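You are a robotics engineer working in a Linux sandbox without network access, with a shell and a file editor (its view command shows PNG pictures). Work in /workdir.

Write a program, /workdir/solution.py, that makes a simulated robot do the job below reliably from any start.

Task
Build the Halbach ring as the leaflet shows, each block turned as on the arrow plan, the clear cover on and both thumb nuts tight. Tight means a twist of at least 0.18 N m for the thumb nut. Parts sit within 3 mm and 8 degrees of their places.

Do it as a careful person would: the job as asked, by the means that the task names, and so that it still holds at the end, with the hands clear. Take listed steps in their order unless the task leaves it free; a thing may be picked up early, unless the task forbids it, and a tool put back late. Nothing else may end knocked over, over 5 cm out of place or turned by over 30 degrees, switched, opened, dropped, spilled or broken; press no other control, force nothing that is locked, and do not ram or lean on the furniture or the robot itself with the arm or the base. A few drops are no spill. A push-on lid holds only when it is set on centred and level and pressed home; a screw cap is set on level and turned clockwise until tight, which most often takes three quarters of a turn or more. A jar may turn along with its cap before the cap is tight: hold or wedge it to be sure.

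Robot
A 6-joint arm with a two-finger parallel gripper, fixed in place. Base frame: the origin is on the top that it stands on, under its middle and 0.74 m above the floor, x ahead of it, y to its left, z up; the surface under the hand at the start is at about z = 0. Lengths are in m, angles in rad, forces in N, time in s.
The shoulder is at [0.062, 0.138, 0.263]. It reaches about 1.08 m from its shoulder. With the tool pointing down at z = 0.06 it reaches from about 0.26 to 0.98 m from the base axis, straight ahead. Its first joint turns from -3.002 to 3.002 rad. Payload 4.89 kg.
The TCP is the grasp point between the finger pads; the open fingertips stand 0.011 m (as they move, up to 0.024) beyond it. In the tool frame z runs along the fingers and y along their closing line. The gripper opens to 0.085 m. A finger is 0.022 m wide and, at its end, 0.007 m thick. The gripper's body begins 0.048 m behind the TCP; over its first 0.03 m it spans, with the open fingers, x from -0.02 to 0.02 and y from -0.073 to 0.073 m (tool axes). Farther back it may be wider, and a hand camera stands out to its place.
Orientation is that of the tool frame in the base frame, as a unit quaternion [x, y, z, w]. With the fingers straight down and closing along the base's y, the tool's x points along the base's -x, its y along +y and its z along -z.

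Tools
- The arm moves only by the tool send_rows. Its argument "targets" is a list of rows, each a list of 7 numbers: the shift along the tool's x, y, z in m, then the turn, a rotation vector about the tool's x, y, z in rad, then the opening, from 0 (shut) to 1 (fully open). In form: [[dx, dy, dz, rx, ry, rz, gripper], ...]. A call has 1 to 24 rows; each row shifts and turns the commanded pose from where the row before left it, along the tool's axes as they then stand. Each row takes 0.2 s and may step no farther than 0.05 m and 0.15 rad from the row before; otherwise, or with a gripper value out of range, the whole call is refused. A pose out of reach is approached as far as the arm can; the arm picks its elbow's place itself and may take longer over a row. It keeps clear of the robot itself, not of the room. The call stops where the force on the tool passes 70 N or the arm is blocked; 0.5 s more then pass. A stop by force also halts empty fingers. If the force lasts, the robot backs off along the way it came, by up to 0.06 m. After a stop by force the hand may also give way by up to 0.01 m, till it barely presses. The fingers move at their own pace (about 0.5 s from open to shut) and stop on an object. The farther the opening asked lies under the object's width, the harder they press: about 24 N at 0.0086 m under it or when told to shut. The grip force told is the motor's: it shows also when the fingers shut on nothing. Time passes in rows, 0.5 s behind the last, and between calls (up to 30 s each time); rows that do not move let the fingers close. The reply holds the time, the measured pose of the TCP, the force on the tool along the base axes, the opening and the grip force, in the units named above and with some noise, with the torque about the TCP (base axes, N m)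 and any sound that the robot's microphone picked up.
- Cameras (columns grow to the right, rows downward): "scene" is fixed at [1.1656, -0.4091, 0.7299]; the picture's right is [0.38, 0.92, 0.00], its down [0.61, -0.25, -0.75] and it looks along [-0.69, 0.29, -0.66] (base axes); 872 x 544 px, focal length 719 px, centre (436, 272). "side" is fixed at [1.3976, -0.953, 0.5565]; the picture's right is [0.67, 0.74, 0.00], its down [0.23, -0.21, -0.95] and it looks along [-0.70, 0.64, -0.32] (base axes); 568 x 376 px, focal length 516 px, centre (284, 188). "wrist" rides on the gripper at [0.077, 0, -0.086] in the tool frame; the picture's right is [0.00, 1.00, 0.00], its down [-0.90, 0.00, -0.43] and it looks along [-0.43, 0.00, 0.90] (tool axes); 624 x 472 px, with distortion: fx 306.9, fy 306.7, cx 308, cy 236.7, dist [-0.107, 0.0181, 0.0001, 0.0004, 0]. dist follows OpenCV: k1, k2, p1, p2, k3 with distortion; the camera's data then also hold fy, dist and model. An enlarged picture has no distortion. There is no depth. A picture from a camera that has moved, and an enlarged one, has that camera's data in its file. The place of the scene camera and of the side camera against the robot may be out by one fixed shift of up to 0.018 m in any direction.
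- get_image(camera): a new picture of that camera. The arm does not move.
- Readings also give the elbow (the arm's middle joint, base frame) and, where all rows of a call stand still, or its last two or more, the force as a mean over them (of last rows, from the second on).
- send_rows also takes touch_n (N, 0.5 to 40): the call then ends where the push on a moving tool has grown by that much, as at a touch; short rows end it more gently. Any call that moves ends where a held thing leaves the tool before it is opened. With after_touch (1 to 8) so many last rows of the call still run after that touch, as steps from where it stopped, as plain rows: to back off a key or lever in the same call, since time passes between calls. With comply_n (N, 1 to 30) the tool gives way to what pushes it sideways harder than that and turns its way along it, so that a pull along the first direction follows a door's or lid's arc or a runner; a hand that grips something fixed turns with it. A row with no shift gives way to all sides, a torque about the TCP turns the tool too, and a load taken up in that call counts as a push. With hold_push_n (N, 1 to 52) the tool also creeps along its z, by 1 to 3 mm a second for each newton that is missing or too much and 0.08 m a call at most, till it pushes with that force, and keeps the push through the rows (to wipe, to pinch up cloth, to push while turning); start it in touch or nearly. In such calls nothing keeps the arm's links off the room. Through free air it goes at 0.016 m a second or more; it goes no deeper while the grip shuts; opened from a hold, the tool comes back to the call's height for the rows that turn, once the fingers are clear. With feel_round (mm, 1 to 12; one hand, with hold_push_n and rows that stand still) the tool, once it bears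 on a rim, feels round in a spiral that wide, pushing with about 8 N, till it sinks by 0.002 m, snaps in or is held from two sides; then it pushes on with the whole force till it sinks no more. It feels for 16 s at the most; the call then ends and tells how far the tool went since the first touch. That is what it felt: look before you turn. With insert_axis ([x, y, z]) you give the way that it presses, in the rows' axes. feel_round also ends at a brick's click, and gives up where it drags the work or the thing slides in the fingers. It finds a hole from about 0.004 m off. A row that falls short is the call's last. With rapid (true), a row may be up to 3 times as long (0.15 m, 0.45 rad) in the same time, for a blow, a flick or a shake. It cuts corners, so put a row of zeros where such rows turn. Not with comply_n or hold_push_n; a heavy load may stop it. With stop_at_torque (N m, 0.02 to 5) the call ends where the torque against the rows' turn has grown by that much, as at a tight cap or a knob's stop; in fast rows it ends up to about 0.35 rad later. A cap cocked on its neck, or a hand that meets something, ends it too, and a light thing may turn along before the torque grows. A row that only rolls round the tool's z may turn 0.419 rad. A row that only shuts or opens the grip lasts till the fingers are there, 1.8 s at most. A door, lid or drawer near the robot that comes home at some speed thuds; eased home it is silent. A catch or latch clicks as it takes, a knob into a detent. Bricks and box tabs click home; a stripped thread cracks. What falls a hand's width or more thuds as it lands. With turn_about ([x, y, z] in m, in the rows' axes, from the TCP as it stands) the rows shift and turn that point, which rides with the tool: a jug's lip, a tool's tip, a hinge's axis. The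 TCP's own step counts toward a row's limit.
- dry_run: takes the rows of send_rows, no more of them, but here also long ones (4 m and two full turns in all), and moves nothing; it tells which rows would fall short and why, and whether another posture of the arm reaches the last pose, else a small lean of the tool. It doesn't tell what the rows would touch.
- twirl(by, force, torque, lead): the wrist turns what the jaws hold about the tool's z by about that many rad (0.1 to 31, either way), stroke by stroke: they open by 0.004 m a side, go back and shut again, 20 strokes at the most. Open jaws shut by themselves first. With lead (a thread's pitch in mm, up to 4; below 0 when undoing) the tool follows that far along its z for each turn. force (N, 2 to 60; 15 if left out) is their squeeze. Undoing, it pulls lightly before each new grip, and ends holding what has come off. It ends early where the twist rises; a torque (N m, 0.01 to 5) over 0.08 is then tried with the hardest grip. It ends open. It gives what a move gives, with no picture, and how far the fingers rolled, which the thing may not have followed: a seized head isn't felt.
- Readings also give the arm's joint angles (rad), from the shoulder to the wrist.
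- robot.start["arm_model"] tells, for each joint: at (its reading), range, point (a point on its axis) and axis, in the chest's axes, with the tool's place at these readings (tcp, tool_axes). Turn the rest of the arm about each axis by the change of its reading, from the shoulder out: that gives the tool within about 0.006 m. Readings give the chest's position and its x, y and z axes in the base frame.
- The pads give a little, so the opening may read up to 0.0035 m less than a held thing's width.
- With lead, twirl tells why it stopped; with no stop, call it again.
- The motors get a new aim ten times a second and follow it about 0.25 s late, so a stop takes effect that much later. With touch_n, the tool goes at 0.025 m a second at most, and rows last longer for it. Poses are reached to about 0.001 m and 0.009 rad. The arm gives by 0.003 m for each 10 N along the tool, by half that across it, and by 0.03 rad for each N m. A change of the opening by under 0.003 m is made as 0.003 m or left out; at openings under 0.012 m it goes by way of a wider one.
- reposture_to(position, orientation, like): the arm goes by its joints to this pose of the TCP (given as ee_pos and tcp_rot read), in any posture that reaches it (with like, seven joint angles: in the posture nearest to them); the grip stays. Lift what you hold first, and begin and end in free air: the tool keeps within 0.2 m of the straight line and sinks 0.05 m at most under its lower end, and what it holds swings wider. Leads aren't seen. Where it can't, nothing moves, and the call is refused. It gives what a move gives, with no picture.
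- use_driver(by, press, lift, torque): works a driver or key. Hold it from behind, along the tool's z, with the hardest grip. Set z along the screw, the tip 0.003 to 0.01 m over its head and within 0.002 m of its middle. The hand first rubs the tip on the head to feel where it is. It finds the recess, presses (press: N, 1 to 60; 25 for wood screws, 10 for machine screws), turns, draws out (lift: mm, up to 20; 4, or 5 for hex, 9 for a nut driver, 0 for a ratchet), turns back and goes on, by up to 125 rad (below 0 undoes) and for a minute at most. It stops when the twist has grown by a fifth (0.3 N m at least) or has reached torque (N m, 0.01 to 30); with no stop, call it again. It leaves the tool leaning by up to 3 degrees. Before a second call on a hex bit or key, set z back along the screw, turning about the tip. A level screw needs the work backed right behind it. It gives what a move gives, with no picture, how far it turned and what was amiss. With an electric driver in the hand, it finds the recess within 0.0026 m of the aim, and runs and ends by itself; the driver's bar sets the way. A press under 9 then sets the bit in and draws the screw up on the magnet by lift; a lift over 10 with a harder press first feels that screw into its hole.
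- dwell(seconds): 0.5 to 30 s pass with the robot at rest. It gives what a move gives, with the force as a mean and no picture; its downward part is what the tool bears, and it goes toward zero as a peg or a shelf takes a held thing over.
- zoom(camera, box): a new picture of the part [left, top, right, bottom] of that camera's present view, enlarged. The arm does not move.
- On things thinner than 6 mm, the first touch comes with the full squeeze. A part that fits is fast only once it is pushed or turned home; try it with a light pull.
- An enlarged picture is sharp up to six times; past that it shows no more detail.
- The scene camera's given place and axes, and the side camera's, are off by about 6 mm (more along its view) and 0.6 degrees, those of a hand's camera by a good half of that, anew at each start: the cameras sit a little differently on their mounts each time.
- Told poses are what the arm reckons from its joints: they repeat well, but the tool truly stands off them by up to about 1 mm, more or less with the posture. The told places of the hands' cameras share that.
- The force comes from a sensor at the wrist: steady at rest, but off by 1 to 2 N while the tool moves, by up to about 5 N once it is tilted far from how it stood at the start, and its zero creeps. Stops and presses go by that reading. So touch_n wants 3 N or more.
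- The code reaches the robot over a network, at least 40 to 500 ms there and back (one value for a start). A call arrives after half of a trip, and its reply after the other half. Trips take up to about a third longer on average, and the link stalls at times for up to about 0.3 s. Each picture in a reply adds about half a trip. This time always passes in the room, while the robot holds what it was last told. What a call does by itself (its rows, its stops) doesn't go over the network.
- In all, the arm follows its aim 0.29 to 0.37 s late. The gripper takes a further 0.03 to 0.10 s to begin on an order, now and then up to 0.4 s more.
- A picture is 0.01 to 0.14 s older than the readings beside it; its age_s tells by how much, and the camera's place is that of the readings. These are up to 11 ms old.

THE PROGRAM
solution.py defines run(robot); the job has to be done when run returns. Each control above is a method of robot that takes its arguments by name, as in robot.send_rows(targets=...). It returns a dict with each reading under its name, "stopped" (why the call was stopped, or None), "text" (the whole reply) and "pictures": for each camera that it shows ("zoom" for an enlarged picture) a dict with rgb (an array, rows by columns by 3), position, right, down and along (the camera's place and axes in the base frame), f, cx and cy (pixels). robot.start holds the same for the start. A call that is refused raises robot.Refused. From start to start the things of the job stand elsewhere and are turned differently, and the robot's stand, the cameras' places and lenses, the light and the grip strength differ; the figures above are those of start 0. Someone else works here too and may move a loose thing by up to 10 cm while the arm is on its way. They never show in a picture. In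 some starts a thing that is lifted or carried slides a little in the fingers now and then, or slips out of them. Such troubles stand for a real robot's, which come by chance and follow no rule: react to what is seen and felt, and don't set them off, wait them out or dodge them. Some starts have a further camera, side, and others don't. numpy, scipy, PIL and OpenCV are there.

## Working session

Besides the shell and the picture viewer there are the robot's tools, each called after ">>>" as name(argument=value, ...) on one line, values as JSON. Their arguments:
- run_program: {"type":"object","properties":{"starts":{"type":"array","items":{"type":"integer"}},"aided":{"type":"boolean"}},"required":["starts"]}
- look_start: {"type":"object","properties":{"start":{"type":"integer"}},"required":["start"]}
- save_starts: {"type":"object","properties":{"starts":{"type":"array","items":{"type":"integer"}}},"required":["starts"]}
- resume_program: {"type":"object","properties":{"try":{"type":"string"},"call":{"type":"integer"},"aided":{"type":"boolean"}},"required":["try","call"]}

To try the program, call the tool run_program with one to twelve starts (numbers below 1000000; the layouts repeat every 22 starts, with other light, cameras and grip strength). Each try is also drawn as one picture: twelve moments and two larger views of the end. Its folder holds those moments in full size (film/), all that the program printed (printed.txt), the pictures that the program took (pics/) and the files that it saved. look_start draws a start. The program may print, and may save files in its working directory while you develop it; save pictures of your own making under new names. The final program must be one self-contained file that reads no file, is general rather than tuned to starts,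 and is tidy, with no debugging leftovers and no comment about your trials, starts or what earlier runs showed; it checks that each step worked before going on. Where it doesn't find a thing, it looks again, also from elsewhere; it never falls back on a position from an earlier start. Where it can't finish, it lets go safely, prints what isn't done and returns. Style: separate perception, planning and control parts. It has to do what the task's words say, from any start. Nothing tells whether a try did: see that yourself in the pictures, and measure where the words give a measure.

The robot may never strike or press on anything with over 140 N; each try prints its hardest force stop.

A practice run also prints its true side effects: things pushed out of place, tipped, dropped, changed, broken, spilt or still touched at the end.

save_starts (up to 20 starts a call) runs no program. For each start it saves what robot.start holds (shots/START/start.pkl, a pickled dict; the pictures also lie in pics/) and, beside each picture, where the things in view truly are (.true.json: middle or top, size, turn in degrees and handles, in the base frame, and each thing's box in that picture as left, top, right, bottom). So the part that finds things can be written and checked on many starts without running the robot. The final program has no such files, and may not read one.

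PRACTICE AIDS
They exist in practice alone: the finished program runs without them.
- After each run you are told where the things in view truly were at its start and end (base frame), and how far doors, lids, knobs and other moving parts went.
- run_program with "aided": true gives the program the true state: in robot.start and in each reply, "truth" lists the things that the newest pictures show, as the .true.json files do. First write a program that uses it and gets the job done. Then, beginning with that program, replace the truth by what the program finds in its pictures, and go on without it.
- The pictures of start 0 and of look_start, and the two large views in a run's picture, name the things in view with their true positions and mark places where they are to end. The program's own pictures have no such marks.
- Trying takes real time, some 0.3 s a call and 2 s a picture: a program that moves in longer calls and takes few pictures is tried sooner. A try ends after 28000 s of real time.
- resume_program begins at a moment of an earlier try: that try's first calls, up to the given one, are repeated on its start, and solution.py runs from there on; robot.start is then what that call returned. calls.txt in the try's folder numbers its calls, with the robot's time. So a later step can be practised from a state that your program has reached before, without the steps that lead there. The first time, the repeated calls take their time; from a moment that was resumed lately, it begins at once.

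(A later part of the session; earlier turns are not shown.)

```bash
cd /workdir; ls; wc -l src/*.py; cat dev/build.sh; cat src/d_control.py
```

```text
dev
pics
runs
shots
solution.py
src
start0
tmp
   251 src/a_head.py
   756 src/b_see.py
   452 src/c_plan.py
   787 src/d_control.py
  2246 total
#!/bin/bash
# usage: build.sh [dev|final] [experiment file]
cd /workdir; cat src/*.py > dev/sol.py
if [ "$1" = dev ]; then cat src/*.py dev/tail.py $2 > solution.py; fi
if [ "$1" = final ]; then cat src/*.py > solution.py; fi
# ======================================================================================
# Control
# ======================================================================================

FAST_ROLL, SLOW_ROLL = 0.41, 0.06


class Trouble(Exception):
    """A step did not work; the message tells what was seen or felt."""


class Hand:
    """The arm, the gripper and the hand camera, in terms of poses."""

    def __init__(self, robot):
        self.robot = robot
        self.reading = robot.start
        self.aim = self.pose
        self.opening = min(self.gap, FULL_GAP)
        self.lens = robot.start["pictures"]["wrist"]
        self.told_mount = self.mount = inverse(self.pose) @ told_camera(self.lens)
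        self.gains = 1.0
        self.held = None
        self.held_width = 0.0

    @property
    def pose(self):
        return rigid(self.reading["ee_pos"], Rotation.from_quat(self.reading["tcp_rot"]).as_rotvec())

    @property
    def gap(self):
        return self.reading["finger_gap"]

    def rows(self, poses, longest=0.048):
        rows, last = [], self.aim
        for pose in poses:
            step = inverse(last) @ pose
            shift, turn = step[:3, 3], turn_of(step)
            count = int(np.ceil(max(np.linalg.norm(shift) / longest, np.linalg.norm(turn) / 0.148, 0.5)))
            for done in np.arange(count) / count:
                rows.append([*(shift @ rigid(turn=done * turn)[:3, :3] / count), *(turn / count)])
            last = pose
        return rows

    def targets(self, rows):
        return [[*map(float, row), float(np.clip(self.opening / FULL_GAP, 0, 1))] for row in rows]

    def send(self, rows, **options):
        """Runs rows and keeps track of the commanded pose; returns why they were stopped, if they were."""
        stopped = None
        for first in range(0, len(rows), 24):
            batch = rows[first:first + 24]
            self.reading = self.robot.send_rows(targets=self.targets(batch), **options)
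            stopped = self.reading["stopped"]
            for row in batch:
                self.aim = self.aim @ rigid(row[:3], row[3:])
            pushing = "hold_push_n" in options
            distance, angle = apart(self.aim, self.pose)
            astray = not pushing and (distance > 0.012 or angle > 0.07)
            if not stopped and (astray or "out of reach" in self.reading["text"]):
                stopped = "the arm fell short of its aim"
            miss = inverse(self.aim) @ self.pose
            trust = 1.0 if stopped or pushing else 0.2
            self.aim = self.aim @ rigid(trust * miss[:3, 3], trust * turn_of(miss))
            if self.held is not None and ("left the tool" in str(stopped) or self.gap < self.held_width - 0.006):
                kind, self.held = self.held.kind, None
                raise Trouble(f"the {kind} slipped out of the fingers")
            if stopped:
                break
        return stopped

    def move(self, poses):
        stopped = self.send(self.rows(poses))
        if stopped:
            raise Trouble(f"a move was stopped: {stopped}")

    def move_exactly(self, goal):
        self.move([goal])
        if np.linalg.norm((self.pose - goal)[:2, 3]) > 0.0007:
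            self.move([goal @ inverse(self.pose) @ self.aim])

    def creep(self, goal, touch=4.0):
        """Moves slowly towards a pose; returns whether something was touched on the way."""
        return bool(self.send(self.rows([goal], longest=0.004), touch_n=touch))

    def feel(self, radius, push):
        """Feels round for a hole below the held part and presses the part in."""
        self.send([np.zeros(6)] * 5, hold_push_n=push, feel_round=radius, insert_axis=(-self.aim[2, :3]).tolist())

    def roll(self, angle, step, **options):
        """Turns the tool about its own axis; returns whether it was stopped by the torque."""
        count = int(abs(angle) / step) + 1
        stopped = self.send([np.r_[np.zeros(5), angle / count]] * count, **options)
        if stopped and "torque" not in stopped:
            raise Trouble(f"a turn was stopped: {stopped}")
        return bool(stopped)

    def set_gap(self, gap):
        self.opening = gap
        self.send([np.zeros(6)])

    def squeeze(self, width):
        """Closes hard on something; returns whether the fingers stopped at its width."""
        self.set_gap(width - 0.011)
        return -0.004 < self.gap - width < 0.003

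    def reaches(self, poses):
        """Whether the robot's own check lets the tool go through the poses."""
        steps = inverse(np.array([self.aim, *poses[:-1]])) @ poses
        rows = [np.r_[step[:3, 3], turn_of(step)] for step in steps]
        return "fall short" not in self.robot.dry_run(targets=self.targets(rows))["text"]

    def balls(self):
        """Balls round the fingers and a small held part, in the base frame."""
        balls = hand_balls(self.gap)
        if self.held is not None and self.held.kind != "cover":
            balls = np.r_[balls, [[*self.held.pose[:3, 3], 0.02]]]
        return np.c_[carry(self.pose, balls[:, :3]), balls[:, 3]]

    def look(self, points=None):
        """A picture from the hand camera: all that it sees, or enlarged round some points."""
        size = np.array(self.lens["rgb"].shape[1::-1])
        box = np.r_[0, 0, size]
        if points is not None:
            local = carry(inverse(self.pose @ self.mount), points)
            flat = np.clip(local[:, :2] / np.maximum(local[:, 2:], 1e-3), -1.3, 1.3)
            square = (flat ** 2).sum(1, keepdims=True)
            k1, k2 = self.lens.get("dist", (0, 0))[:2]
            pixels = flat * (1 + k1 * square + k2 * square ** 2) * self.lens["f"] + (self.lens["cx"], self.lens["cy"])
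            half = size * np.clip((np.ptp(pixels, axis=0) / size).max(), 1 / 6, 1) / 2
            middle = np.clip((pixels.min(0) + pixels.max(0)) / 2, half, size - half)
            box = np.r_[middle - half, middle + half]
        picture = self.robot.zoom(camera="wrist", box=np.rint(box).astype(int).tolist())["pictures"]["zoom"]
        tool = told_camera(picture) @ inverse(self.told_mount)
        tool[:3, 3] = self.reading["ee_pos"]
        return View(picture, tool @ self.mount, self.gains, tool)


def around(pose, radius):
    """Points that frame a ball round a pose."""
    return pose[:3, 3] + radius * np.r_[np.eye(3), -np.eye(3), unit(grid(*[(-1, 1)] * 3))]


class Job:
    """Surveys the bench, then fits and checks one part after the other."""

    def __init__(self, robot):
        self.robot = robot
        self.hand = Hand(robot)
        self.world = World()

    # ---- Moving about ----

    def route_to(self, goal, gap=None, beyond=()):
        """The rows' poses on a clear way to a goal, with a pause at each corner, or None."""
        hand = self.hand
        for legs in itertools.islice(plan_routes(self.world, hand.aim, goal, max(gap or 0, hand.gap), hand.held), 3):
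            poses, last = [], hand.aim
            for leg in legs:
                if max(apart(last, leg[-1])) > 0.001:
                    poses += [*leg[(len(leg) + 1) % 2::2], leg[-1]]
                    last = leg[-1]
            poses = poses[:-1] or [goal]
            if hand.reaches([*poses[::-(len(poses) // 20 + 1)][::-1], *beyond]):
                return poses
        return None

    def try_travel(self, goal, gap=None):
        """Goes to a pose; returns whether there was a clear way."""
        poses = self.route_to(goal, gap)
        if poses is not None:
            self.hand.opening = gap or self.hand.opening
            self.hand.move(poses)
        return poses is not None

    def travel(self, goal, gap=None):
        if not self.try_travel(goal, gap):
            raise Trouble("there is no clear way for the arm")

    def back_off(self):
        """Draws the open fingers out from among the things: along the tool, or where the arm cannot, upwards."""
        hand = self.hand
        for back, up in ((STANDOFF, 0.0), (0.03, 0.05), (0.0, STANDOFF)):
            poses = [hand.aim @ level(z=-back), raised(hand.aim @ level(z=-back), up)]
            if hand.reaches(poses):
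                hand.move(poses if up else poses[:1])
                return

    def look_at(self, point, height, gap=None):
        """Goes where the hand camera sees a point; returns whether there is such a place."""
        tool = plan_look(self.world, self.hand.aim, point, height, gap or self.hand.gap)
        return tool is not None and self.try_travel(tool, gap)

    def sweep_bench(self, middle):
        """Pictures from above of one stretch of the bench after the other, outwards from a point."""
        spots = grid(*[np.arange(-2, 3) * 0.26] * 2, [0]) + (*middle[:2], 0)
        spots = spots[self.within(spots)]
        for spot in sorted(spots, key=lambda spot: np.linalg.norm(spot[:2] - middle[:2])):
            if self.look_at(spot, SURVEY_HEIGHT, FULL_GAP):
                yield self.hand.look()

    def fixed_views(self):
        for name in self.robot.start["pictures"]:
            if name != "wrist":
                picture = self.robot.get_image(camera=name)["pictures"][name]
                yield View(picture, told_camera(picture))

    def within(self, points):
        """Whether places belong to the part of the bench on which the job is done."""
        near = np.linalg.norm(points[..., :2] - ARM_AXIS, axis=-1) < 1.05
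        if self.world.base is not None:
            near &= np.linalg.norm(points[..., :2] - self.world.base[:2, 3], axis=-1) < 0.7
        return near & (np.linalg.norm(points[..., :2] - ARM_AXIS, axis=-1) > 0.11)

    # ---- Survey ----

    def survey(self):
        """Finds the base and the boards, calibrates the hand camera, reads the plan and maps the parts."""
        hand, world = self.hand, self.world
        hand.opening = FULL_GAP
        hand.move([raised(hand.aim, max(SURVEY_HEIGHT - hand.aim[2, 3], 0))])
        self.note_boards(list(self.fixed_views()), find_base_too=True)
        if world.base is None:
            self.search_base()
        for _ in range(3):
            views = self.calibrate_camera()
            if views:
                break
        else:
            raise Trouble("the hand camera could not be calibrated on the base")
        self.inspect_boards(views)
        world.known_ground = list(carry(world.base, rectangle(PLATE_MIDDLE, PLATE_HALF))[:, :2])
        for view in views:
            self.note_parts(view)
        world.known_ground += [part.pose[:2, 3] for part in world.loose]

    def note_boards(self, views, find_base_too=False):
        """Takes each board from the view that shows it best; returns the boards that no view showed well."""
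        world, unsure = self.world, []
        for name, finder in (("plan", find_plan), ("leaflet", find_leaflet)):
            rating, pose = best_of(finder(view) for view in views)
            if rating > 0.7:
                world.boards[name] = pose
            if rating < 0.8:
                unsure.append(name)
        if find_base_too:
            rating, pose = best_of(find_base(view, world.board_list()) for view in views)
            world.base = pose if rating > 0.6 else None
        return unsure

    def search_base(self):
        """Looks for the base from above, first where it was last and then over the whole bench."""
        world = self.world
        for view in self.sweep_bench((self.hand.aim if world.base is None else world.base)[:3, 3]):
            if not world.boards:
                self.note_boards([view])
            rating, pose = find_base(view, world.board_list())
            if rating > 0.45 and fit_edges(view, base_edges([]), pose, ANYHOW, 0.004)[1] > 0.4:
                world.base = pose
                return
        raise Trouble("the ring base was not found")

    def sight_base(self, view):
        """The base's pose in the camera's frame, trusting nothing of the camera's place, or None."""
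        rating, pose = find_base(view, self.world.board_list())
        if rating < 0.6:
            return None
        pose, share = fit_edges(view, base_edges(range(8)), pose, (0.01, 0.01, 0.01, 0.015, 0.015, 0.03), 0.005,
                                hidden=view.behind(self.hand.balls()))
        self.world.base = level(*pose[:2, 3], 0, yaw_of(pose))
        return inverse(view.camera) @ pose if share > 0.5 else None

    def calibrate_camera(self):
        """Views the base from all round at two heights; returns the high views, or none if they disagree."""
        hand, world = self.hand, self.world
        high_rolls = np.array([-2.3, -0.8, 0.8, 2.3]) * (1 if posture(hand.aim).roll < 0 else -1)
        low_rolls = high_rolls[-1] * np.array([0.9, 0, -0.9])
        stations = [(SURVEY_HEIGHT, roll) for roll in high_rolls] + [(0.15, roll) for roll in low_rolls]
        sightings, high_views = [], []
        for height, roll in stations:
            if height < SURVEY_HEIGHT and len(high_views) == len(sightings):
                self.note_boards(high_views)
            tool = level(*world.base[:2, 3], height) @ DOWN
            tool = tool @ level(yaw=roll - posture(tool).roll) @ level(-0.02)
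            if world.clearance(tool, FULL_GAP) < 0.01 or not self.try_travel(tool):
                continue
            view = hand.look()
            seen = self.sight_base(view)
            if seen is not None:
                sightings.append((view.tool, seen))
                high_views += [view] * (height == SURVEY_HEIGHT)
        if len(sightings) < 4:
            self.search_base()
            return []
        mount, base, misfit = calibrate(sightings, hand.told_mount, world.base)
        if misfit > 0.004:
            return []
        hand.mount, world.base = mount, base
        views = [View(view.picture, view.tool @ mount) for view in high_views]
        hand.gains = np.median([grey_gains(view, base) for view in views], axis=0)
        return [View(view.picture, view.camera, hand.gains) for view in views]

    def inspect_boards(self, views):
        """Makes sure of both boards, going to look at them if need be, and reads the arrows off the plan."""
        world = self.world

        def read(some_views):
            for view in some_views:
                rating, plan = find_plan(view)
                arrows, plainness = read_plan(view, plan) if rating > 0.7 else (None, 0)
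                if plainness > 0.4:
                    world.arrows = arrows
                    return

        unsure = self.note_boards(views)
        read(views)
        for name in ("plan", "leaflet"):
            wanted = name in unsure or name == "plan" and world.arrows is None
< truncated lines 338-465 >
...d):
            world.failures += [part.pose] * 2
            return None
        world.loose = [other for other in world.loose if other is not rough and not other.kind == part.kind == "cover"]
        world.loose.append(measured)
        return measured

    def take(self, kind):
        """Ends holding a part in a grasp that suits a seat; a part that lies badly is first set down anew."""
        hand, world = self.hand, self.world
        part, turns_left = None, np.inf
        for _ in range(16):
            measured = part is not None
            part = part or self.choose_part(kind)
            grasp, poses = self.choose_grasp(part)
            if grasp is None:
                if measured or not self.look_at(part.pose[:3, 3], 0.17):
                    world.failures += [part.pose] * 2
                    raise Trouble(f"there is no way to grasp the {kind} at {np.round(part.pose[:2, 3], 2)}")
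                part = self.inspect(part)
                continue
            distance, angle = apart(hand.aim, grasp.hover)
            hand.opening = grasp.gap
            if not measured or distance > 0.025 or angle > 0.5:
                hand.move(poses)
                part = self.inspect(part)
                continue
            self.close_on(part, grasp)
            if grasp.rest is None:
                return
            if grasp.turns_left >= turns_left:
                world.dead_ends.append(part.pose)
            turns_left = grasp.turns_left
            part = self.set_down([(grasp.rest, turns_left)])
        raise Trouble(f"no {kind} could be taken")

    def close_on(self, part, grasp):
        hand, world = self.hand, self.world
        world.failures.append(part.pose)
        hand.move([grasp.hover, grasp.tool @ level(z=-0.028)])
        if hand.creep(grasp.tool) and apart(hand.pose, grasp.tool)[0] > 0.003:
            raise Trouble(f"the fingers touched something before they were round the {part.kind}")
        if not hand.squeeze(grasp.width):
            raise Trouble(f"the fingers closed to {hand.gap:.3f} m, which is not the {part.kind}'s width")
        world.loose.remove(part)
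        world.cover_lifted |= part.kind == "cover"
        hand.held, hand.held_width = Part(part.kind, inverse(grasp.tool) @ part.pose), grasp.width
        if world.on_base(part):
            self.lift_off_base()
        world.failures.pop()

    def lift_off_base(self):
        """Draws the held part slowly up off the base, and leaves it there if it holds fast."""
        hand, world = self.hand, self.world
        if not hand.creep(raised(hand.aim, 0.018), touch=6.0):
            return
        place = hand.pose @ hand.held.pose
        part = self.let_go()
        studs = [index for index in world.missing("nut") if across(world.seat("nut", index), place) < 0.004]
        if part.kind == "nut" and studs:
            world.threaded = studs[0]
        raise Trouble(f"the {part.kind} holds fast on the base")

    def check_hold(self, view=None):
        """Measures where the held part sits in the fingers."""
        hand = self.hand
        if view is None:
            view = hand.look(around(hand.pose @ hand.held.pose, 0.12 if hand.held.kind == "cover" else 0.03))
        pose, share = measure_held(view, hand.held, view.behind(hand.balls()))
        if share > 0.35:
            hand.held.pose = pose
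        return share > 0.35

    def let_go(self):
        """Opens the fingers and draws them off the part."""
        hand = self.hand
        part, hand.held = hand.held, None
        hand.set_gap(max(hand.gap, hand.held_width) + RELEASE_PLAY)
        self.back_off()
        return part

    def set_down(self, rests):
        """Puts the held part on a free place of the table in one of some attitudes, and looks at it there."""
        hand, world = self.hand, self.world
        gap = hand.held_width + RELEASE_PLAY
        for goal in itertools.islice(plan_set_downs(world, hand.aim, hand.held, rests, gap), 16):
            poses = self.route_to(raised(goal, CARRY_HEIGHT), beyond=[goal, goal @ level(z=-STANDOFF)])
            if poses is not None:
                break
        else:
            raise Trouble(f"there is no free place for the {hand.held.kind}")
        place = goal @ hand.held.pose
        hand.move(poses)
        self.check_hold()
        corrected = place @ inverse(hand.held.pose)
        if world.clearance(raised(corrected, 0.002), gap) > 0 and hand.reaches([corrected]):
            goal = corrected
        hand.move([raised(goal, 0.012)])
        hand.creep(raised(goal, -0.008), touch=3.0)
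        part = Part(self.let_go().kind, place, 0.2)
        world.loose.append(part)
        return self.inspect(part)

    # ---- Fitting ----

    def bring_over_seat(self):
        """Carries the held part over a seat and measures both; returns the seat's index and pose."""
        hand, world = self.hand, self.world
        kind = hand.held.kind
        for _ in range(3):
            choice = choose_seat(world, hand.aim, hand.held)
            if choice is None:
                raise Trouble(f"no seat can be reached with the {kind} as it is held")
            index, seat = choice
            on_base = inverse(world.base) @ seat
            self.travel(raised(seat, HANDLING[kind].hover) @ inverse(hand.held.pose))
            view = hand.look()
            if not self.track_base(view):
                self.locate_base()
                continue
            if not self.check_hold(view if kind == "cover" else None):
                raise Trouble(f"the {kind} could not be made out in the fingers")
            seat = world.base @ on_base
            goal = seat @ inverse(hand.held.pose)
            if tilt_of(goal) > HANDLING[kind].lean or world.clearance(raised(goal, 0.004), hand.held_width) < 0:
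                raise Trouble(f"the {kind} has slid too far in the fingers")
            return index, seat
        raise Trouble("the base does not show from over the seat")

    def lower_onto(self, seat):
        """Lowers the held part towards a seat until it touches; returns the tool's pose with the part home."""
        hand = self.hand
        entry = HANDLING[hand.held.kind].entry + 0.004
        goal = seat @ inverse(hand.held.pose)
        hand.move([raised(goal, max(hand.aim[2, 3] - goal[2, 3], entry))])
        hand.move_exactly(raised(goal, entry))
        hand.creep(raised(goal, -0.002))
        return goal

    def press_home(self, goal):
        """Feels for the way in if the held part has come to rest too high; returns whether it is home."""
        hand = self.hand
        if hand.pose[2, 3] - goal[2, 3] > HOME_TOLERANCE:
            hand.feel(radius=3, push=8)
        return hand.pose[2, 3] - goal[2, 3] < HOME_TOLERANCE

    def place(self, kind):
        """Takes a part and brings it into a seat, still holding it; returns the seat's index."""
        self.take(kind)
        for attempt in range(3):
            index, seat = self.bring_over_seat()
            goal = self.lower_onto(seat)
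            if self.start_thread(feel_first=attempt == 2) if kind == "nut" else self.press_home(goal):
                return index
            self.hand.move([raised(self.hand.aim, HANDLING[kind].hover)])
        raise Trouble(f"the {kind} did not go into its seat")

    def fit(self, kind):
        """Builds one more part in, and checks it."""
        if kind != "nut":
            index = self.place(kind)
        else:
            if self.world.threaded is None:
                self.world.threaded = self.place(kind)
            else:
                self.return_to_nut(self.world.threaded)
            index = self.world.threaded
            self.tighten(index)
        self.let_go()
        self.world.done.add((kind, index))
        self.check_seated(kind, index)
        self.world.threaded = None

    def is_seated(self, view, kind, index):
        seat = self.world.seat(kind, index)
        pose, shows = measure_seated(view, kind, seat, self.world.base, view.behind(self.hand.balls()))
        distance, angle = apart(seat, pose)
        return shows and distance < 0.0025 and angle < np.radians(6)

    def check_seated(self, kind, index):
        """Looks whether a part is in its seat, from where the hand is and if need be from elsewhere."""
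        hand, world = self.hand, self.world
        seat = world.seat(kind, index)
        if kind != "cover" and self.is_seated(hand.look(around(seat, 0.03)), kind, index):
            return
        for height in (0.17, 0.22):
            view = self.locate_base()
            seat = world.seat(kind, index)
            if kind != "cover" and self.look_at(seat[:3, 3], height):
                view = hand.look(around(seat, 0.03))
            if self.is_seated(view, kind, index):
                return
        world.done.remove((kind, index))
        raise Trouble(f"the {kind} is not seen in its seat")

    def check_blocks(self):
        """Looks over all pockets once more, and opens again those whose block is not as planned."""
        self.locate_base()
        view = self.hand.look(circle(self.world.base[:2, 3], RING_RADIUS, POST_TOP))
        for index in range(PART_COUNTS["block"]):
            if not self.is_seated(view, "block", index):
                self.check_seated("block", index)

    # ---- Thumb nuts ----

    def start_thread(self, feel_first):
        """Turns the held nut onto its stud; returns whether it then resists a light pull."""
        hand, world = self.hand, self.world
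        if feel_first:
            hand.feel(radius=3, push=8)
        stud = level(*(hand.pose @ hand.held.pose)[:2, 3])
        tools = stud @ level(yaw=-np.arange(1, 41) * 0.14) @ inverse(stud) @ hand.aim
        free = world.clearance(raised(tools, 0.002), hand.held_width) > 0
        free &= posture(tools).roll > posture(hand.aim).roll
        count = np.argmin(np.r_[free, False])
        hand.send(hand.rows(tools[:count]), hold_push_n=4, stop_at_torque=0.12)
        return hand.creep(raised(hand.aim, 0.005), touch=4.0)

    def return_to_nut(self, index):
        """Brings the open fingers back round a nut that is on its stud."""
        hand, world = self.hand, self.world
        self.locate_base()
        way = HANDLING["nut"]
        tool = plan_strokes(world, raised(world.seat("nut", index), 0.002), 0.0)[0]
        if tool is None:
            raise Trouble("there is no room to turn the nut")
        self.travel(raised(tool, 0.03), way.width + way.play)
        if hand.creep(tool):
            raise Trouble("the fingers touched something before they were round the nut")

    def grip_anew(self, nut):
        """Opens, winds the wrist back and grips the nut again; returns how far it can then be turned."""
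        hand = self.hand
        width = HANDLING["nut"].width
        start, span = plan_strokes(self.world, nut, posture(hand.aim).roll)
        if span < 0.5:
            raise Trouble("there is no room to turn the nut")
        hand.set_gap(width + RELEASE_PLAY)
        hand.roll(posture(start).roll - posture(hand.aim).roll, FAST_ROLL)
        hand.move([start])
        if not hand.squeeze(width):
            self.world.threaded = None
            raise Trouble("the nut is not on its stud")
        return span

    def tighten(self, index):
        """Runs the nut down stroke by stroke, feels that it bears the twist asked for, and pulls it up."""
        hand = self.hand
        hand.held = None
        seat = self.world.seat("nut", index)
        turned = 0.0

        def nut():
            return raised(seat, max(NUT_TRAVEL - THREAD_PITCH * turned / (2 * np.pi), 0))

        for _ in range(40):
            span = self.grip_anew(nut())
            start = posture(hand.aim).roll
            resists = hand.roll(span, FAST_ROLL, stop_at_torque=0.12)
            turned += posture(hand.aim).roll - start
            if resists:
                span = self.grip_anew(nut())
                if hand.roll(min(span / 2, 1.4), SLOW_ROLL, stop_at_torque=TIGHT_TORQUE + 0.015):
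                    hand.roll(min(span / 2, 2.0), 2 * SLOW_ROLL)
                    return
            if THREAD_PITCH * turned / (2 * np.pi) > 2 * NUT_TRAVEL:
                break
        self.world.threaded = None
        raise Trouble("the nut does not come tight")

    # ---- The whole job ----

    def free_hand(self):
        """Puts down what the hand holds, if need be right below it, or else draws the fingers out."""
        hand = self.hand
        if hand.held is None:
            if hand.aim[2, 3] < CRUISE_HEIGHT:
                hand.set_gap(max(hand.opening, hand.gap + RELEASE_PLAY))
                self.back_off()
            return
        try:
            self.set_down(rest_poses(hand.held.kind))
        except Trouble:
            if hand.held is not None:
                hand.creep(raised(hand.aim, -hand.aim[2, 3]), touch=3.0)
                self.let_go()

    def recover(self):
        """Frees the hand and looks at what a setback has left, where it happened and on the base."""
        spot = self.hand.aim[:3, 3] * (1, 1, 0)
        self.free_hand()
        views = [self.hand.look()] if self.look_at(spot, 0.24, FULL_GAP) else []
        if not views or not self.track_base(views[0]):
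            views.append(self.locate_base())
        for view in views:
            self.note_parts(view)

    def build(self):
        world = self.world
        for kind in PART_COUNTS:
            setbacks = 0
            while world.missing(kind):
                try:
                    if setbacks:
                        self.recover()
                    self.fit(kind)
                    if kind == "block" and not world.missing(kind):
                        self.check_blocks()
                    setbacks = 0
                except (Trouble, self.robot.Refused) as trouble:
                    print(f"Setback: {trouble}.")
                    setbacks += 1
                    if setbacks > 12:
                        raise
            world.loose = [part for part in world.loose if part.kind != kind]

    def withdraw(self):
        """Leaves the hand empty, open and well above the work."""
        hand = self.hand
        try:
            self.free_hand()
            self.travel(raised(hand.aim, max(0.25 - hand.aim[2, 3], 0)), FULL_GAP)
        except (Trouble, self.robot.Refused) as trouble:
            print(f"The hand could not be withdrawn: {trouble}.")

    def report(self):
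        missing = [f"{len(self.world.missing(kind))} {kind}(s)" for kind in PART_COUNTS if self.world.missing(kind)]
        if missing:
            print(f"Not done: {', '.join(missing)} still to be fitted.")
        else:
            print("The ring is built and both nuts are tight.")


def run(robot):
    job = Job(robot)
    try:
        job.survey()
        job.build()
    except (Trouble, robot.Refused) as trouble:
        print(f"Giving up: {trouble}.")
    job.withdraw()
    job.report()
```

```bash
cd /workdir; sed -n 335,470p src/d_control.py; cat dev/tail.py; ls runs | tail -5; ls runs/*027* | head -30
```

```text
    # ---- Keeping the map up to date ----

    def note_parts(self, view, near=None, radius=0.15):
        """Adds the loose parts that a view shows, all or those near a pose, and drops those that are gone."""
        world = self.world

        def within(points):
            close = True if near is None else np.linalg.norm(points[..., :2] - near[:2, 3], axis=-1) < radius
            return self.within(points) & close

        known = world.built()
        if self.hand.held is not None:
            known.append(Part(self.hand.held.kind, self.hand.pose @ self.hand.held.pose))
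        if world.threaded is not None:
            known.append(Part("nut", raised(world.seat("nut", world.threaded), NUT_TRAVEL / 2)))
        kinds = [kind for kind in SOLIDS if world.missing(kind)]
        found = [part for kind in kinds for part in find_solids(view, kind, world, known, within)]
        if all(part.kind != "cover" for part in known) and (near is None or world.next_kind() == "cover"):
            found += filter(None, [find_cover(view, world, within)])
        for part in list(world.loose):
            spot = part.pose[:3, 3]
            bare = part.kind != "cover" and view.read(view.pale, around(part.pose, 0.004)).min() > 0.7
            if bare and within(spot) and not behind_board(view, world.board_list(), spot):
                world.loose.remove(part)
        for part in found:
            built_in = any(old.kind == part.kind and apart(old.pose, part.pose)[0] < 0.016 for old in known)
            if built_in or world.on_base(part) and part.kind != world.next_kind():
                continue
            if part.range > 0.33 and not world.on_base(part):
                part.pose = standing(part)
            same = [old for old in world.loose
                    if old.kind == part.kind and across(old.pose, part.pose) < (0.14 if part.kind == "cover" else 0.02)]
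            if all(old.range > part.range or across(old.pose, part.pose) > 0.012 or world.doubt(old) for old in same):
                world.loose = [old for old in world.loose if old not in same] + [part]

    def track_base(self, view):
        """Measures the base in a view; returns whether it showed where it was expected."""
        world = self.world
        blocks = [[*(part.pose[:3, 3] + 0.008 * Z), 0.014] for part in world.built() if part.kind != "cover"]
        hidden = view.behind([*self.hand.balls(), *np.reshape(blocks, (-1, 4))])
        pose, share = fit_edges(view, base_edges(world.missing("block")), world.base,
                                (0.002, 0.002, 0.0002, 0.001, 0.001, 0.015), 0.003, hidden=hidden)
        if share > 0.5:
            world.base = level(*pose[:2, 3], 0, yaw_of(pose))
        return share > 0.5

    def locate_base(self):
        """A view of the whole base, in which its place was measured anew."""
        world = self.world
        for height in (0.17, 0.24, SURVEY_HEIGHT, None):
            if height is None:
                self.search_base()
            if not self.look_at(world.base[:3, 3] + RING_TOP * Z, height or 0.2):
                continue
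            view = self.hand.look()
            if self.track_base(view):
                return view
            rating, pose = find_base(view, world.board_list())
            if rating > 0.45:
                world.base = pose
                if self.track_base(view):
                    return view
        raise Trouble("the ring base could not be measured")

    def search_parts(self, kind):
        """Looks for a loose part with the fixed cameras, and failing that all over the bench."""
        for view in itertools.chain(self.fixed_views(), self.sweep_bench(self.world.base[:3, 3])):
            if view.tool is None:
                rating, seen = find_base(view, self.world.board_list())
                if rating < 0.6 or across(seen, self.world.base) > 0.08:
                    continue
                view = View(view.picture, self.world.base @ inverse(seen) @ view.camera, grey_gains(view, seen))
            self.note_parts(view)
            if self.world.has_lead(kind):
                return

    # ---- Taking and setting down ----

    def choose_part(self, kind):
        """The next part to take: one that lies on the base, else the nearest that is easy to take."""
        world, start = self.world, self.hand.aim
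        if not world.has_lead(kind):
            self.search_parts(kind)
        parts = [part for part in world.loose if part.kind == kind]
        if not parts:
            raise Trouble(f"no loose {kind} was found")
        return min(parts, key=lambda part: (world.doubt(part) // 2, not world.on_base(part), part.range > 0.7,
                                            not direct_grasps(world, start, part), across(part.pose, start)))

    def choose_grasp(self, part):
        """The best grasp on a part that the arm can get to, and the way there."""
        world, hand = self.world, self.hand
        for planner in (direct_grasps, shifting_grasps):
            for grasp in planner(world, hand.aim, part)[:20]:
                poses = self.route_to(grasp.hover, grasp.gap, [grasp.tool])
                if poses is not None:
                    return grasp, poses
        return None, None

    def inspect(self, part):
        """Looks at a part from where the hand is; returns it as measured now, or None if it is gone."""
        world = self.world
        view = self.hand.look()
        world.loose.remove(part)
        self.note_parts(view, part.pose)
        near = [other for other in world.loose if other.kind == part.kind and across(other.pose, part.pose) < 0.03]
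        rough = min(near, key=lambda other: across(other.pose, part.pose), default=part)
        if part.kind != "cover":
            view = self.hand.look(around(rough.pose, 0.035))
        measured, share = measure_loose(view, rough, part.pose, world)
        if not near and share < 0.65 or world.is_built(measured):
            world.failures += [part.pose] * 2
            return None
        world.loose = [other for other in world.loose if other is not rough and not other.kind == part.kind == "cover"]
        world.loose.append(measured)
        return measured

    def take(self, kind):
        """Ends holding a part in a grasp that suits a seat; a part that lies badly is first set down anew."""
        hand, world = self.hand, self.world
        part, turns_left = None, np.inf
        for _ in range(16):
            measured = part is not None
            part = part or self.choose_part(kind)
            grasp, poses = self.choose_grasp(part)
            if grasp is None:
                if measured or not self.look_at(part.pose[:3, 3], 0.17):
                    world.failures += [part.pose] * 2
                    raise Trouble(f"there is no way to grasp the {kind} at {np.round(part.pose[:2, 3], 2)}")
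                part = self.inspect(part)
                continue
            distance, angle = apart(hand.aim, grasp.hover)
            hand.opening = grasp.gap
            if not measured or distance > 0.025 or angle > 0.5:
                hand.move(poses)


# ---- development tail ----
import time as _time, pickle as _pickle, os as _os, traceback as _tb, builtins as _bi
np.set_printoptions(suppress=True, precision=2, linewidth=200)
_log = open("log.txt", "w", buffering=1)
_S = dict(n=0, pic=0, t=0, job=None)
def L(*a): _bi.print("%3d %5.0f %4.0f" % (_S["n"], _S["t"], _time.process_time()), *a, file=_log)
_seen = {}
def print(*a):
    L("PRINT", *a); _seen[a] = _seen.get(a, 0) + 1
def P(T):
    if T is None: return "None"
    return "[%.1f %.1f %.1f y%.1f t%.1f]" % (*T[:3, 3] * 1000, np.degrees(yaw_of(T)), np.degrees(np.arccos(np.clip(T[2, 2], -1, 1))))
def _f(x):
    if isinstance(x, np.ndarray): return P(x) if x.shape == (4, 4) else (str(x) if x.size < 9 else "arr%s" % (x.shape,))
    if isinstance(x, Part): return x.kind + P(x.pose)
    if isinstance(x, Grasp): return "grasp" + P(x.tool) + ("" if x.rest is None else "SHIFT" + P(x.rest))
    if isinstance(x, (tuple, list)): return "(" + " ".join(map(_f, x[:9])) + ")" if not (len(x) and isinstance(x[0], np.ndarray) and len(x) > 3) else "n%d" % len(x)
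    if isinstance(x, (float, np.floating)): return "%.4g" % x
    if isinstance(x, (View, Job, Bench, Hand)) or callable(x): return ""
    return str(x)
def _wrap(owner, name, args=True, enter=False):
    get = (lambda: owner[name]) if isinstance(owner, dict) else (lambda: getattr(owner, name))
    fn = get()
    def w(*a, **k):
        if enter: L(">", name, *map(_f, a))
        r = fn(*a, **k)
        if not enter or r is not None: L(" ", name, *(map(_f, a) if args and not enter else ()), "->", _f(r))
        return r
    owner.__setitem__(name, w) if isinstance(owner, dict) else setattr(owner, name, w)
for _n in "calibrate find_plan find_leaflet find_base read_plan".split(): _wrap(globals(), _n, False)
for _n in "measure_loose measure_held measure_seated".split(): _wrap(globals(), _n)
for _n in "choose_grasp track_base sight_base is_seated".split(): _wrap(Job, _n)
for _n in "fit return_to_nut set_down recover locate_base search_parts search_base lower_onto press_home lift_off_base start_thread tighten check_blocks".split(): _wrap(Job, _n, enter=True)
_fe = fit_edges
def fit_edges(view, edges, pose, *a, **k):
    r = _fe(view, edges, pose, *a, **k)
    if len(edges) > 150 and any(edges is e for e in EDGES.values()) is False: L("    base fit", P(r[0]), "%.2f" % r[1])
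    return r
_np = Job.note_parts
def _note(self, view, *a, **k):
    _np(self, view, *a, **k); L("  map", " ".join("%s(%.0f,%.0f%s)" % (p.kind[0], *p.pose[:2, 3] * 1000, "" if p.pose[2, 2] > .95 and p.pose[2, 3] < .02 else ",z%.0f,t%.0f" % (p.pose[2, 3] * 1000, np.degrees(np.arccos(np.clip(p.pose[2, 2], -1, 1))))) for p in self.world.loose))
Job.note_parts = _note
_look = Hand.look
def _lk(self, points=None):
    v = _look(self, points); _S["pic"] += 1
    _pickle.dump(dict(picture={k: x for k, x in v.picture.items()}, camera=v.camera, gains=self.gains, tool=v.tool, gap=self.gap, held=None if self.held is None else (self.held.kind, self.held.pose), base=_S["job"].world.base, done=set(_S["job"].world.done)), open("view%03d.pkl" % _S["n"], "wb"))
    return v
Hand.look = _lk
def _state(job):
    w, h = job.world, job.hand
    return dict(world={**w.__dict__, "loose": [p.__dict__ for p in w.loose]}, hand={**{k: v for k, v in h.__dict__.items() if k not in ("robot", "reading", "lens")}, "held": h.held and h.held.__dict__, "lens": {**h.lens, "rgb": np.zeros((472, 624, 0))}})
class _Robot:
    def __init__(s, r): s.r = r; s.start = r.start; s.Refused = r.Refused
    def __getattr__(s, name):
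        def call(**k):
            if _S["job"] is not None: _pickle.dump((_S["n"], _state(_S["job"])), _states); _states.flush()
            r = getattr(s.r, name)(**k); _S["n"] += 1; _S["t"] = r.get("t", _S["t"])
            if "ee_pos" in r:
                o = {a: b for a, b in k.items() if a not in ("targets", "insert_axis")}
                L("      ", name, len(k.get("targets", [])), o or "", np.array(r["ee_pos"]) * 1000, "q7 %.2f" % r["joint angles"][6], "F", r["ft_force"], "Tz", r["ft_torque"][2], "gap", r["finger_gap"], r["grasp_force"], (r["stopped"] or "")[:90], *[l[:150] for l in r["text"].split("\n") if "out of reach" in l or "heard" in l or "sound" in l or "microph" in l], r.get("sound", "") or r.get("sounds", ""))
            elif name == "dry_run":
                if "fall short" in r["text"]: L("       dry", r["text"][:150].replace("\n", " "))
            else: L("      ", name)
            return r
        return call
_states = open("states.pkl", "wb")
_init = Job.__init__
def _ji(self, robot): _init(self, robot); _S["job"] = self
Job.__init__ = _ji
def restore(robot, folder, n):
    f = open("/workdir/runs/%s/states.pkl" % folder, "rb")
    while True:
        k, st = _pickle.load(f)
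        if k == n: break
    job = Job.__new__(Job); job.robot = robot; job.world = World(); job.hand = Hand.__new__(Hand)
    job.world.__dict__.update(st["world"]); job.world.loose = [Part(**p) for p in st["world"]["loose"]]
    job.hand.__dict__.update(st["hand"]); job.hand.held = st["hand"]["held"] and Part(**st["hand"]["held"]); job.hand.robot = robot; job.hand.reading = robot.start
    _S["job"] = job; _S["n"] = n
    return job
_run = run
def _judge(robot):
    th = {}
    for c in robot.start["pictures"]:
        t = robot.get_image(camera=c).get("truth")
        if t is None: return
        for x in (t["things"] if isinstance(t, dict) else t): th[x["name"], tuple(x["centre"])] = x
    by = lambda n: [x for x in th.values() if x["name"] == n]
    if not by("ring base"): return _bi.print("JUDGE no base")
    b = by("ring base")[0]; base = level(*b["centre"][:2], 0, np.radians(b["yaw"])) @ level(0, .01)
    def off(x, p): return np.linalg.norm(carry(base, np.array([p]))[0] - x["centre"])
    e = []
    for x in by("arrow block"):
        k = np.argmin([off(x, (*p, .03)) for p in POCKETS])
        e.append((off(x, (*POCKETS[k], .03)) * 1000, abs(np.degrees(wrapped(np.radians(x["yaw"] + 90 - b["yaw"]) - 2 * POCKET_ANGLES[k] + np.pi / 2)))))
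    e = np.array(e).reshape(-1, 2)
    _bi.print("JUDGE blocks ok %d/%d worst %s cover %s nuts %s" % (((e[:, 0] < 3) & (e[:, 1] < 8)).sum(), len(e), e.max(0, initial=0).round(1), [float(round(off(x, (0, 0, .06)) * 1000, 1)) for x in by("clear cover")],
              [(float(round(min(off(x, (*p, .059)) for p in POSTS) * 1000, 1)), x["centre"][2]) for x in by("thumb nut")]))
def run(robot):
    try:
        (globals().get("experiment") or _run)(_Robot(robot))
        _bi.print(" | ".join("%dx %s" % (n, a[0].replace("Setback: ", "")) for a, n in _seen.items())); _judge(robot)
    except SystemExit: L("exit")
    except Exception: L(_tb.format_exc()); raise
027_start51
027_start52
027_start53
027_start54
027_start55
runs/027_start44:
calls.txt
film
film.png
log.txt
pics
printed.txt
solution.py
states.pkl
view006.pkl
view009.pkl
view012.pkl
view015.pkl
view018.pkl
view021.pkl
view024.pkl
view027.pkl
view030.pkl
view033.pkl
view034.pkl
view041.pkl
view042.pkl
view050.pkl
view053.pkl
view054.pkl
view064.pkl
view067.pkl
view068.pkl
view075.pkl
view076.pkl
```

```bash
cd /workdir; cat src/a_head.py; cat dev/lg.sh; ls dev
```

```text
"""Builds the Halbach ring: eight arrow blocks, the clear cover and two thumb nuts.

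The file has four parts: measures and geometry, perception, planning and control.
Poses are 4 x 4 matrices in the robot's base frame; lengths are in metres.
"""
import itertools
from dataclasses import dataclass
from functools import cached_property

import cv2
import numpy as np
from scipy.optimize import least_squares
from scipy.spatial import Delaunay
from scipy.spatial.transform import Rotation

# ======================================================================================
# Measures and geometry
# ======================================================================================

PART_COUNTS = {"block": 8, "cover": 1, "nut": 2}
TIGHT_TORQUE = 0.18

# The ring base. Its frame lies on the table under the ring, with y away from the stripe.
PLATE_MIDDLE, PLATE_HALF, PLATE_TOP = (0.0, -0.010), (0.112, 0.098), 0.014
STRIPE_MIDDLE, STRIPE_HALF = (0.0, -0.0953), (0.100, 0.0095)
RING_RADIUS, RING_BORE, RING_TOP = 0.080, 0.016, 0.030
POCKET_ANGLES = np.arange(8) * np.pi / 4
POCKETS = 0.056 * np.c_[np.cos(POCKET_ANGLES), np.sin(POCKET_ANGLES)]
POCKET_HALF = 0.0105
POSTS = np.array([[-0.094, 0.0], [0.094, 0.0]])
POST_RADIUS, POST_TOP, STUD_TOP = 0.008, 0.046, 0.058

# A block's and a nut's frame lie in their middle; a block's arrow points along its x, a nut's collar is below.
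BLOCK_HALF = np.array([0.010, 0.010, 0.016])
ARROW = np.array([[8, 0], [0, 6.6], [0, 2.7], [-8, 2.7], [-8, -2.7], [0, -2.7], [0, -6.6]]) / 1000
NUT_RADIUS, NUT_KNURL, NUT_BORE, NUT_HALF = 0.013, 0.0002, 0.0036, 0.008
COLLAR_RADIUS, COLLAR_BORE, COLLAR_TOP = 0.0095, 0.004, -0.004
THREAD_PITCH, NUT_TRAVEL = 0.001, 0.005

# The cover's frame lies in the middle of its underside, with its holes on x.
COVER_RADIUS, COVER_EAR, COVER_HOLE, COVER_THICK = 0.075, 0.014, 0.004, 0.005
HUB_RADIUS, HUB_BORE, HUB_TOP = 0.022, 0.015, 0.028

# A board's frame lies in the middle of its foot, with x to the reader's right.
BOARD_SLOPE, BOARD_LENGTH = np.radians(60), 0.303
PLAN_HALF, LEAFLET_HALF = 0.150, 0.210
PLAN_DISC, PLAN_SQUARE_RADIUS = (0.0, 0.152), 0.0845
PLAN_STRIPE_MIDDLE, PLAN_STRIPE_HALF = (0.0, 0.019), (0.1325, 0.0125)

X, Y, Z = np.eye(3)
DOWN = np.diag([1.0, -1.0, -1.0, 1.0])


def rigid(shift=(0, 0, 0), turn=(0, 0, 0)):
    """Pose or stack of poses from shifts and rotation vectors."""
    shift, turn = np.broadcast_arrays(np.asarray(shift, float), np.asarray(turn, float))
    out = np.zeros(shift.shape[:-1] + (4, 4))
    out[..., :3, :3] = Rotation.from_rotvec(turn.reshape(-1, 3).copy()).as_matrix().reshape(*shift.shape, 3)
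    out[..., :3, 3] = shift
    out[..., 3, 3] = 1
    return out


def level(x=0.0, y=0.0, z=0.0, yaw=0.0):
    """Pose or stack of poses that are turned about the vertical only."""
    x, y, z, yaw = np.broadcast_arrays(x, y, z, yaw)
    return rigid(np.stack([x, y, z], -1), yaw[..., None] * Z)


def frame(x_axis, y_axis, z_axis, origin):
    out = np.eye(4)
    out[:3] = np.column_stack([x_axis, y_axis, z_axis, origin])
    return out


def inverse(pose):
    return np.linalg.inv(pose)


def carry(pose, points):
    """Takes points from the frame of a pose, or of each pose in a stack, to the outer frame."""
    return points @ np.swapaxes(pose[..., :3, :3], -1, -2) + pose[..., None, :3, 3]


def nudged(pose, change, axes=np.eye(3)):
    """Shifts and turns a pose about its own origin; the changes are given along the axes."""
    change = np.asarray(change, float)
    out = rigid(turn=change[..., 3:] @ axes.T) @ pose
    out[..., :3, 3] = pose[:3, 3] + change[..., :3] @ axes.T
    return out


def raised(pose, height):
    return level(z=height) @ pose


def yaw_of(pose):
    return np.arctan2(pose[1, 0], pose[0, 0])


def tilt_of(pose):
    """Angle between a pose's z axis and the vertical, up or down."""
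    return np.arccos(np.clip(abs(pose[..., 2, 2]), 0, 1))


def turn_of(pose):
    return Rotation.from_matrix(pose[:3, :3]).as_rotvec()


def apart(first, second):
    """Distance and angle between two poses."""
    step = inverse(first) @ second
    return np.linalg.norm(step[:3, 3]), np.linalg.norm(turn_of(step))


def across(first, second):
    """Horizontal distance between two poses."""
    return np.linalg.norm(first[..., :2, 3] - second[..., :2, 3], axis=-1)


def wrapped(angle):
    return (angle + np.pi) % (2 * np.pi) - np.pi


def unit(vectors):
    return vectors / np.maximum(np.linalg.norm(vectors, axis=-1, keepdims=True), 1e-12)


def grid(*axes):
    return np.array(list(itertools.product(*axes)), float)


def circle(middle, radius, z=0.0, count=32):
    angles = (np.arange(count) + 0.5) * 2 * np.pi / count
    return np.c_[middle[0] + radius * np.cos(angles), middle[1] + radius * np.sin(angles), np.full(count, z)]


def rectangle(middle, half, z=0.0):
    corners = np.array([[-1, -1], [1, -1], [1, 1], [-1, 1]]) * half + middle
    return np.c_[corners, np.full(4, z)]


def patch(middle, half, z=0.0, counts=(8, 8)):
    """Points spread evenly over a rectangle."""
    spans = [m + h * ((2 * np.arange(n) + 1) / n - 1) for m, h, n in zip(middle, half, counts)]
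    return grid(*spans, [z])


def cover_outline(count=48):
    """Points round the cover's underside and the outward direction at each."""
    side = np.arccos((COVER_RADIUS - COVER_EAR) / POSTS[1, 0])
    ear = np.linspace(-side, side, 12)
    belly = np.linspace(side, np.pi - side, 24)
    half = np.r_[POSTS[1] + COVER_EAR * np.c_[np.cos(ear), np.sin(ear)],
                 COVER_RADIUS * np.c_[np.cos(belly), np.sin(belly)]]
    loop = np.r_[half, -half, half[:1]]
    lengths = np.r_[0, np.cumsum(np.linalg.norm(np.diff(loop, axis=0), axis=1))]
    at = np.arange(count) * lengths[-1] / count
    points = np.c_[np.interp(at, lengths, loop[:, 0]), np.interp(at, lengths, loop[:, 1]), np.zeros(count)]
    return points, np.cross(unit(np.roll(points, -1, 0) - np.roll(points, 1, 0)), Z)


HULLS = {
    "block": grid(*[(-half, 0, half) for half in BLOCK_HALF]),
    "nut": np.concatenate([circle((0, 0), radius, z, 8) for radius, z in (
        (NUT_RADIUS, NUT_HALF), (NUT_RADIUS, COLLAR_TOP), (COLLAR_RADIUS, -NUT_HALF))]),
    "cover": np.concatenate([cover_outline(32)[0] * share for share in (1, 0.7, 0.35)])}


def board_face(board):
    """Frame on a board's printed face: x across, y up the slope, z out of the paper."""
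    return board @ rigid(turn=BOARD_SLOPE * X)


def base_height(base, points):
    """Height of the table, the plate or the ring under each point."""
    local = (points - base[:3, 3]) @ base[:3, :2]
    on_plate = (abs(local - PLATE_MIDDLE) < PLATE_HALF).all(-1)
    return np.where(np.linalg.norm(local, axis=-1) < RING_RADIUS, RING_TOP, on_plate * PLATE_TOP)


def footprint(part, points):
    """Whether points lie over or under a part that stands upright."""
    local = (points - part.pose[:3, 3]) @ part.pose[:3, :2]
    if part.kind == "block":
        return (abs(local) < BLOCK_HALF[:2]).all(-1)
    if part.kind == "nut":
        return np.linalg.norm(local, axis=-1) < NUT_RADIUS
    sides = circle((0, 0), 1, count=24)[:, :2]
    return (local @ sides.T < np.maximum(COVER_RADIUS, abs(sides @ POSTS[1]) + COVER_EAR)).all(-1)


@dataclass(eq=False)
class Part:
    """A block, nut or cover that was seen; `range` is how far away the camera was."""
    kind: str
    pose: np.ndarray
    range: float = 0.0


class Bench:
    """The map of the bench: the base, the boards, the loose parts and the parts built in."""

    def __init__(self):
        self.base = None
        self.boards = {}
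        self.arrows = None
        self.loose = []
        self.done = set()
        self.threaded = None
        self.cover_lifted = False

    def board_list(self):
        return [(pose, {"plan": PLAN_HALF, "leaflet": LEAFLET_HALF}[name]) for name, pose in self.boards.items()]

    def seat(self, kind, index=0):
        """Where a part is to end."""
        if kind == "block":
            return self.base @ level(*POCKETS[index], PLATE_TOP + BLOCK_HALF[2], self.arrows[index])
        if kind == "nut":
            return self.base @ level(*POSTS[index], POST_TOP + COVER_THICK + NUT_HALF)
        return self.base @ level(z=POST_TOP)

    def built(self):
        return [Part(kind, self.seat(kind, index)) for kind, index in sorted(self.done)]

    def is_built(self, part):
        return any(old.kind == part.kind and apart(old.pose, part.pose)[0] < 0.016 for old in self.built())

    def missing(self, kind):
        return [index for index in range(PART_COUNTS[kind]) if (kind, index) not in self.done]

    def next_kind(self):
        return next((kind for kind in PART_COUNTS if self.missing(kind)), None)

    def ground(self, points):
        """Height of the highest thing under each point on which a loose part may lie."""
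        heights = base_height(self.base, points)
        for part in self.built():
            if part.kind == "block":
                heights = np.maximum(heights, POST_TOP * footprint(part, points))
            elif part.kind == "cover":
                over = footprint(part, points) & (points[..., 2] > POST_TOP - 0.003)
                heights = np.maximum(heights, (POST_TOP + COVER_THICK) * over)
        for post in carry(self.base, np.c_[POSTS, (0, 0)]):
            heights = np.maximum(heights, STUD_TOP * (np.linalg.norm((points - post)[..., :2], axis=-1) < POST_RADIUS))
        return heights

    def on_base(self, part):
        return base_height(self.base, carry(part.pose, HULLS[part.kind])).max() > 0

#!/bin/bash
# lg.sh run from to [width]
awk -v a=$2 -v b=$3 '$1>=a && $1<=b' /workdir/runs/$1/log.txt | sed 's/; the commanded pose.*//; s/  */ /g' | cut -c1-${4:-230}
__pycache__
build.sh
geo0.py
lg.sh
lib0.py
lib1.py
sol.py
tail.py
truth.py
x_drop.py
x_dry.py
x_near.py
```

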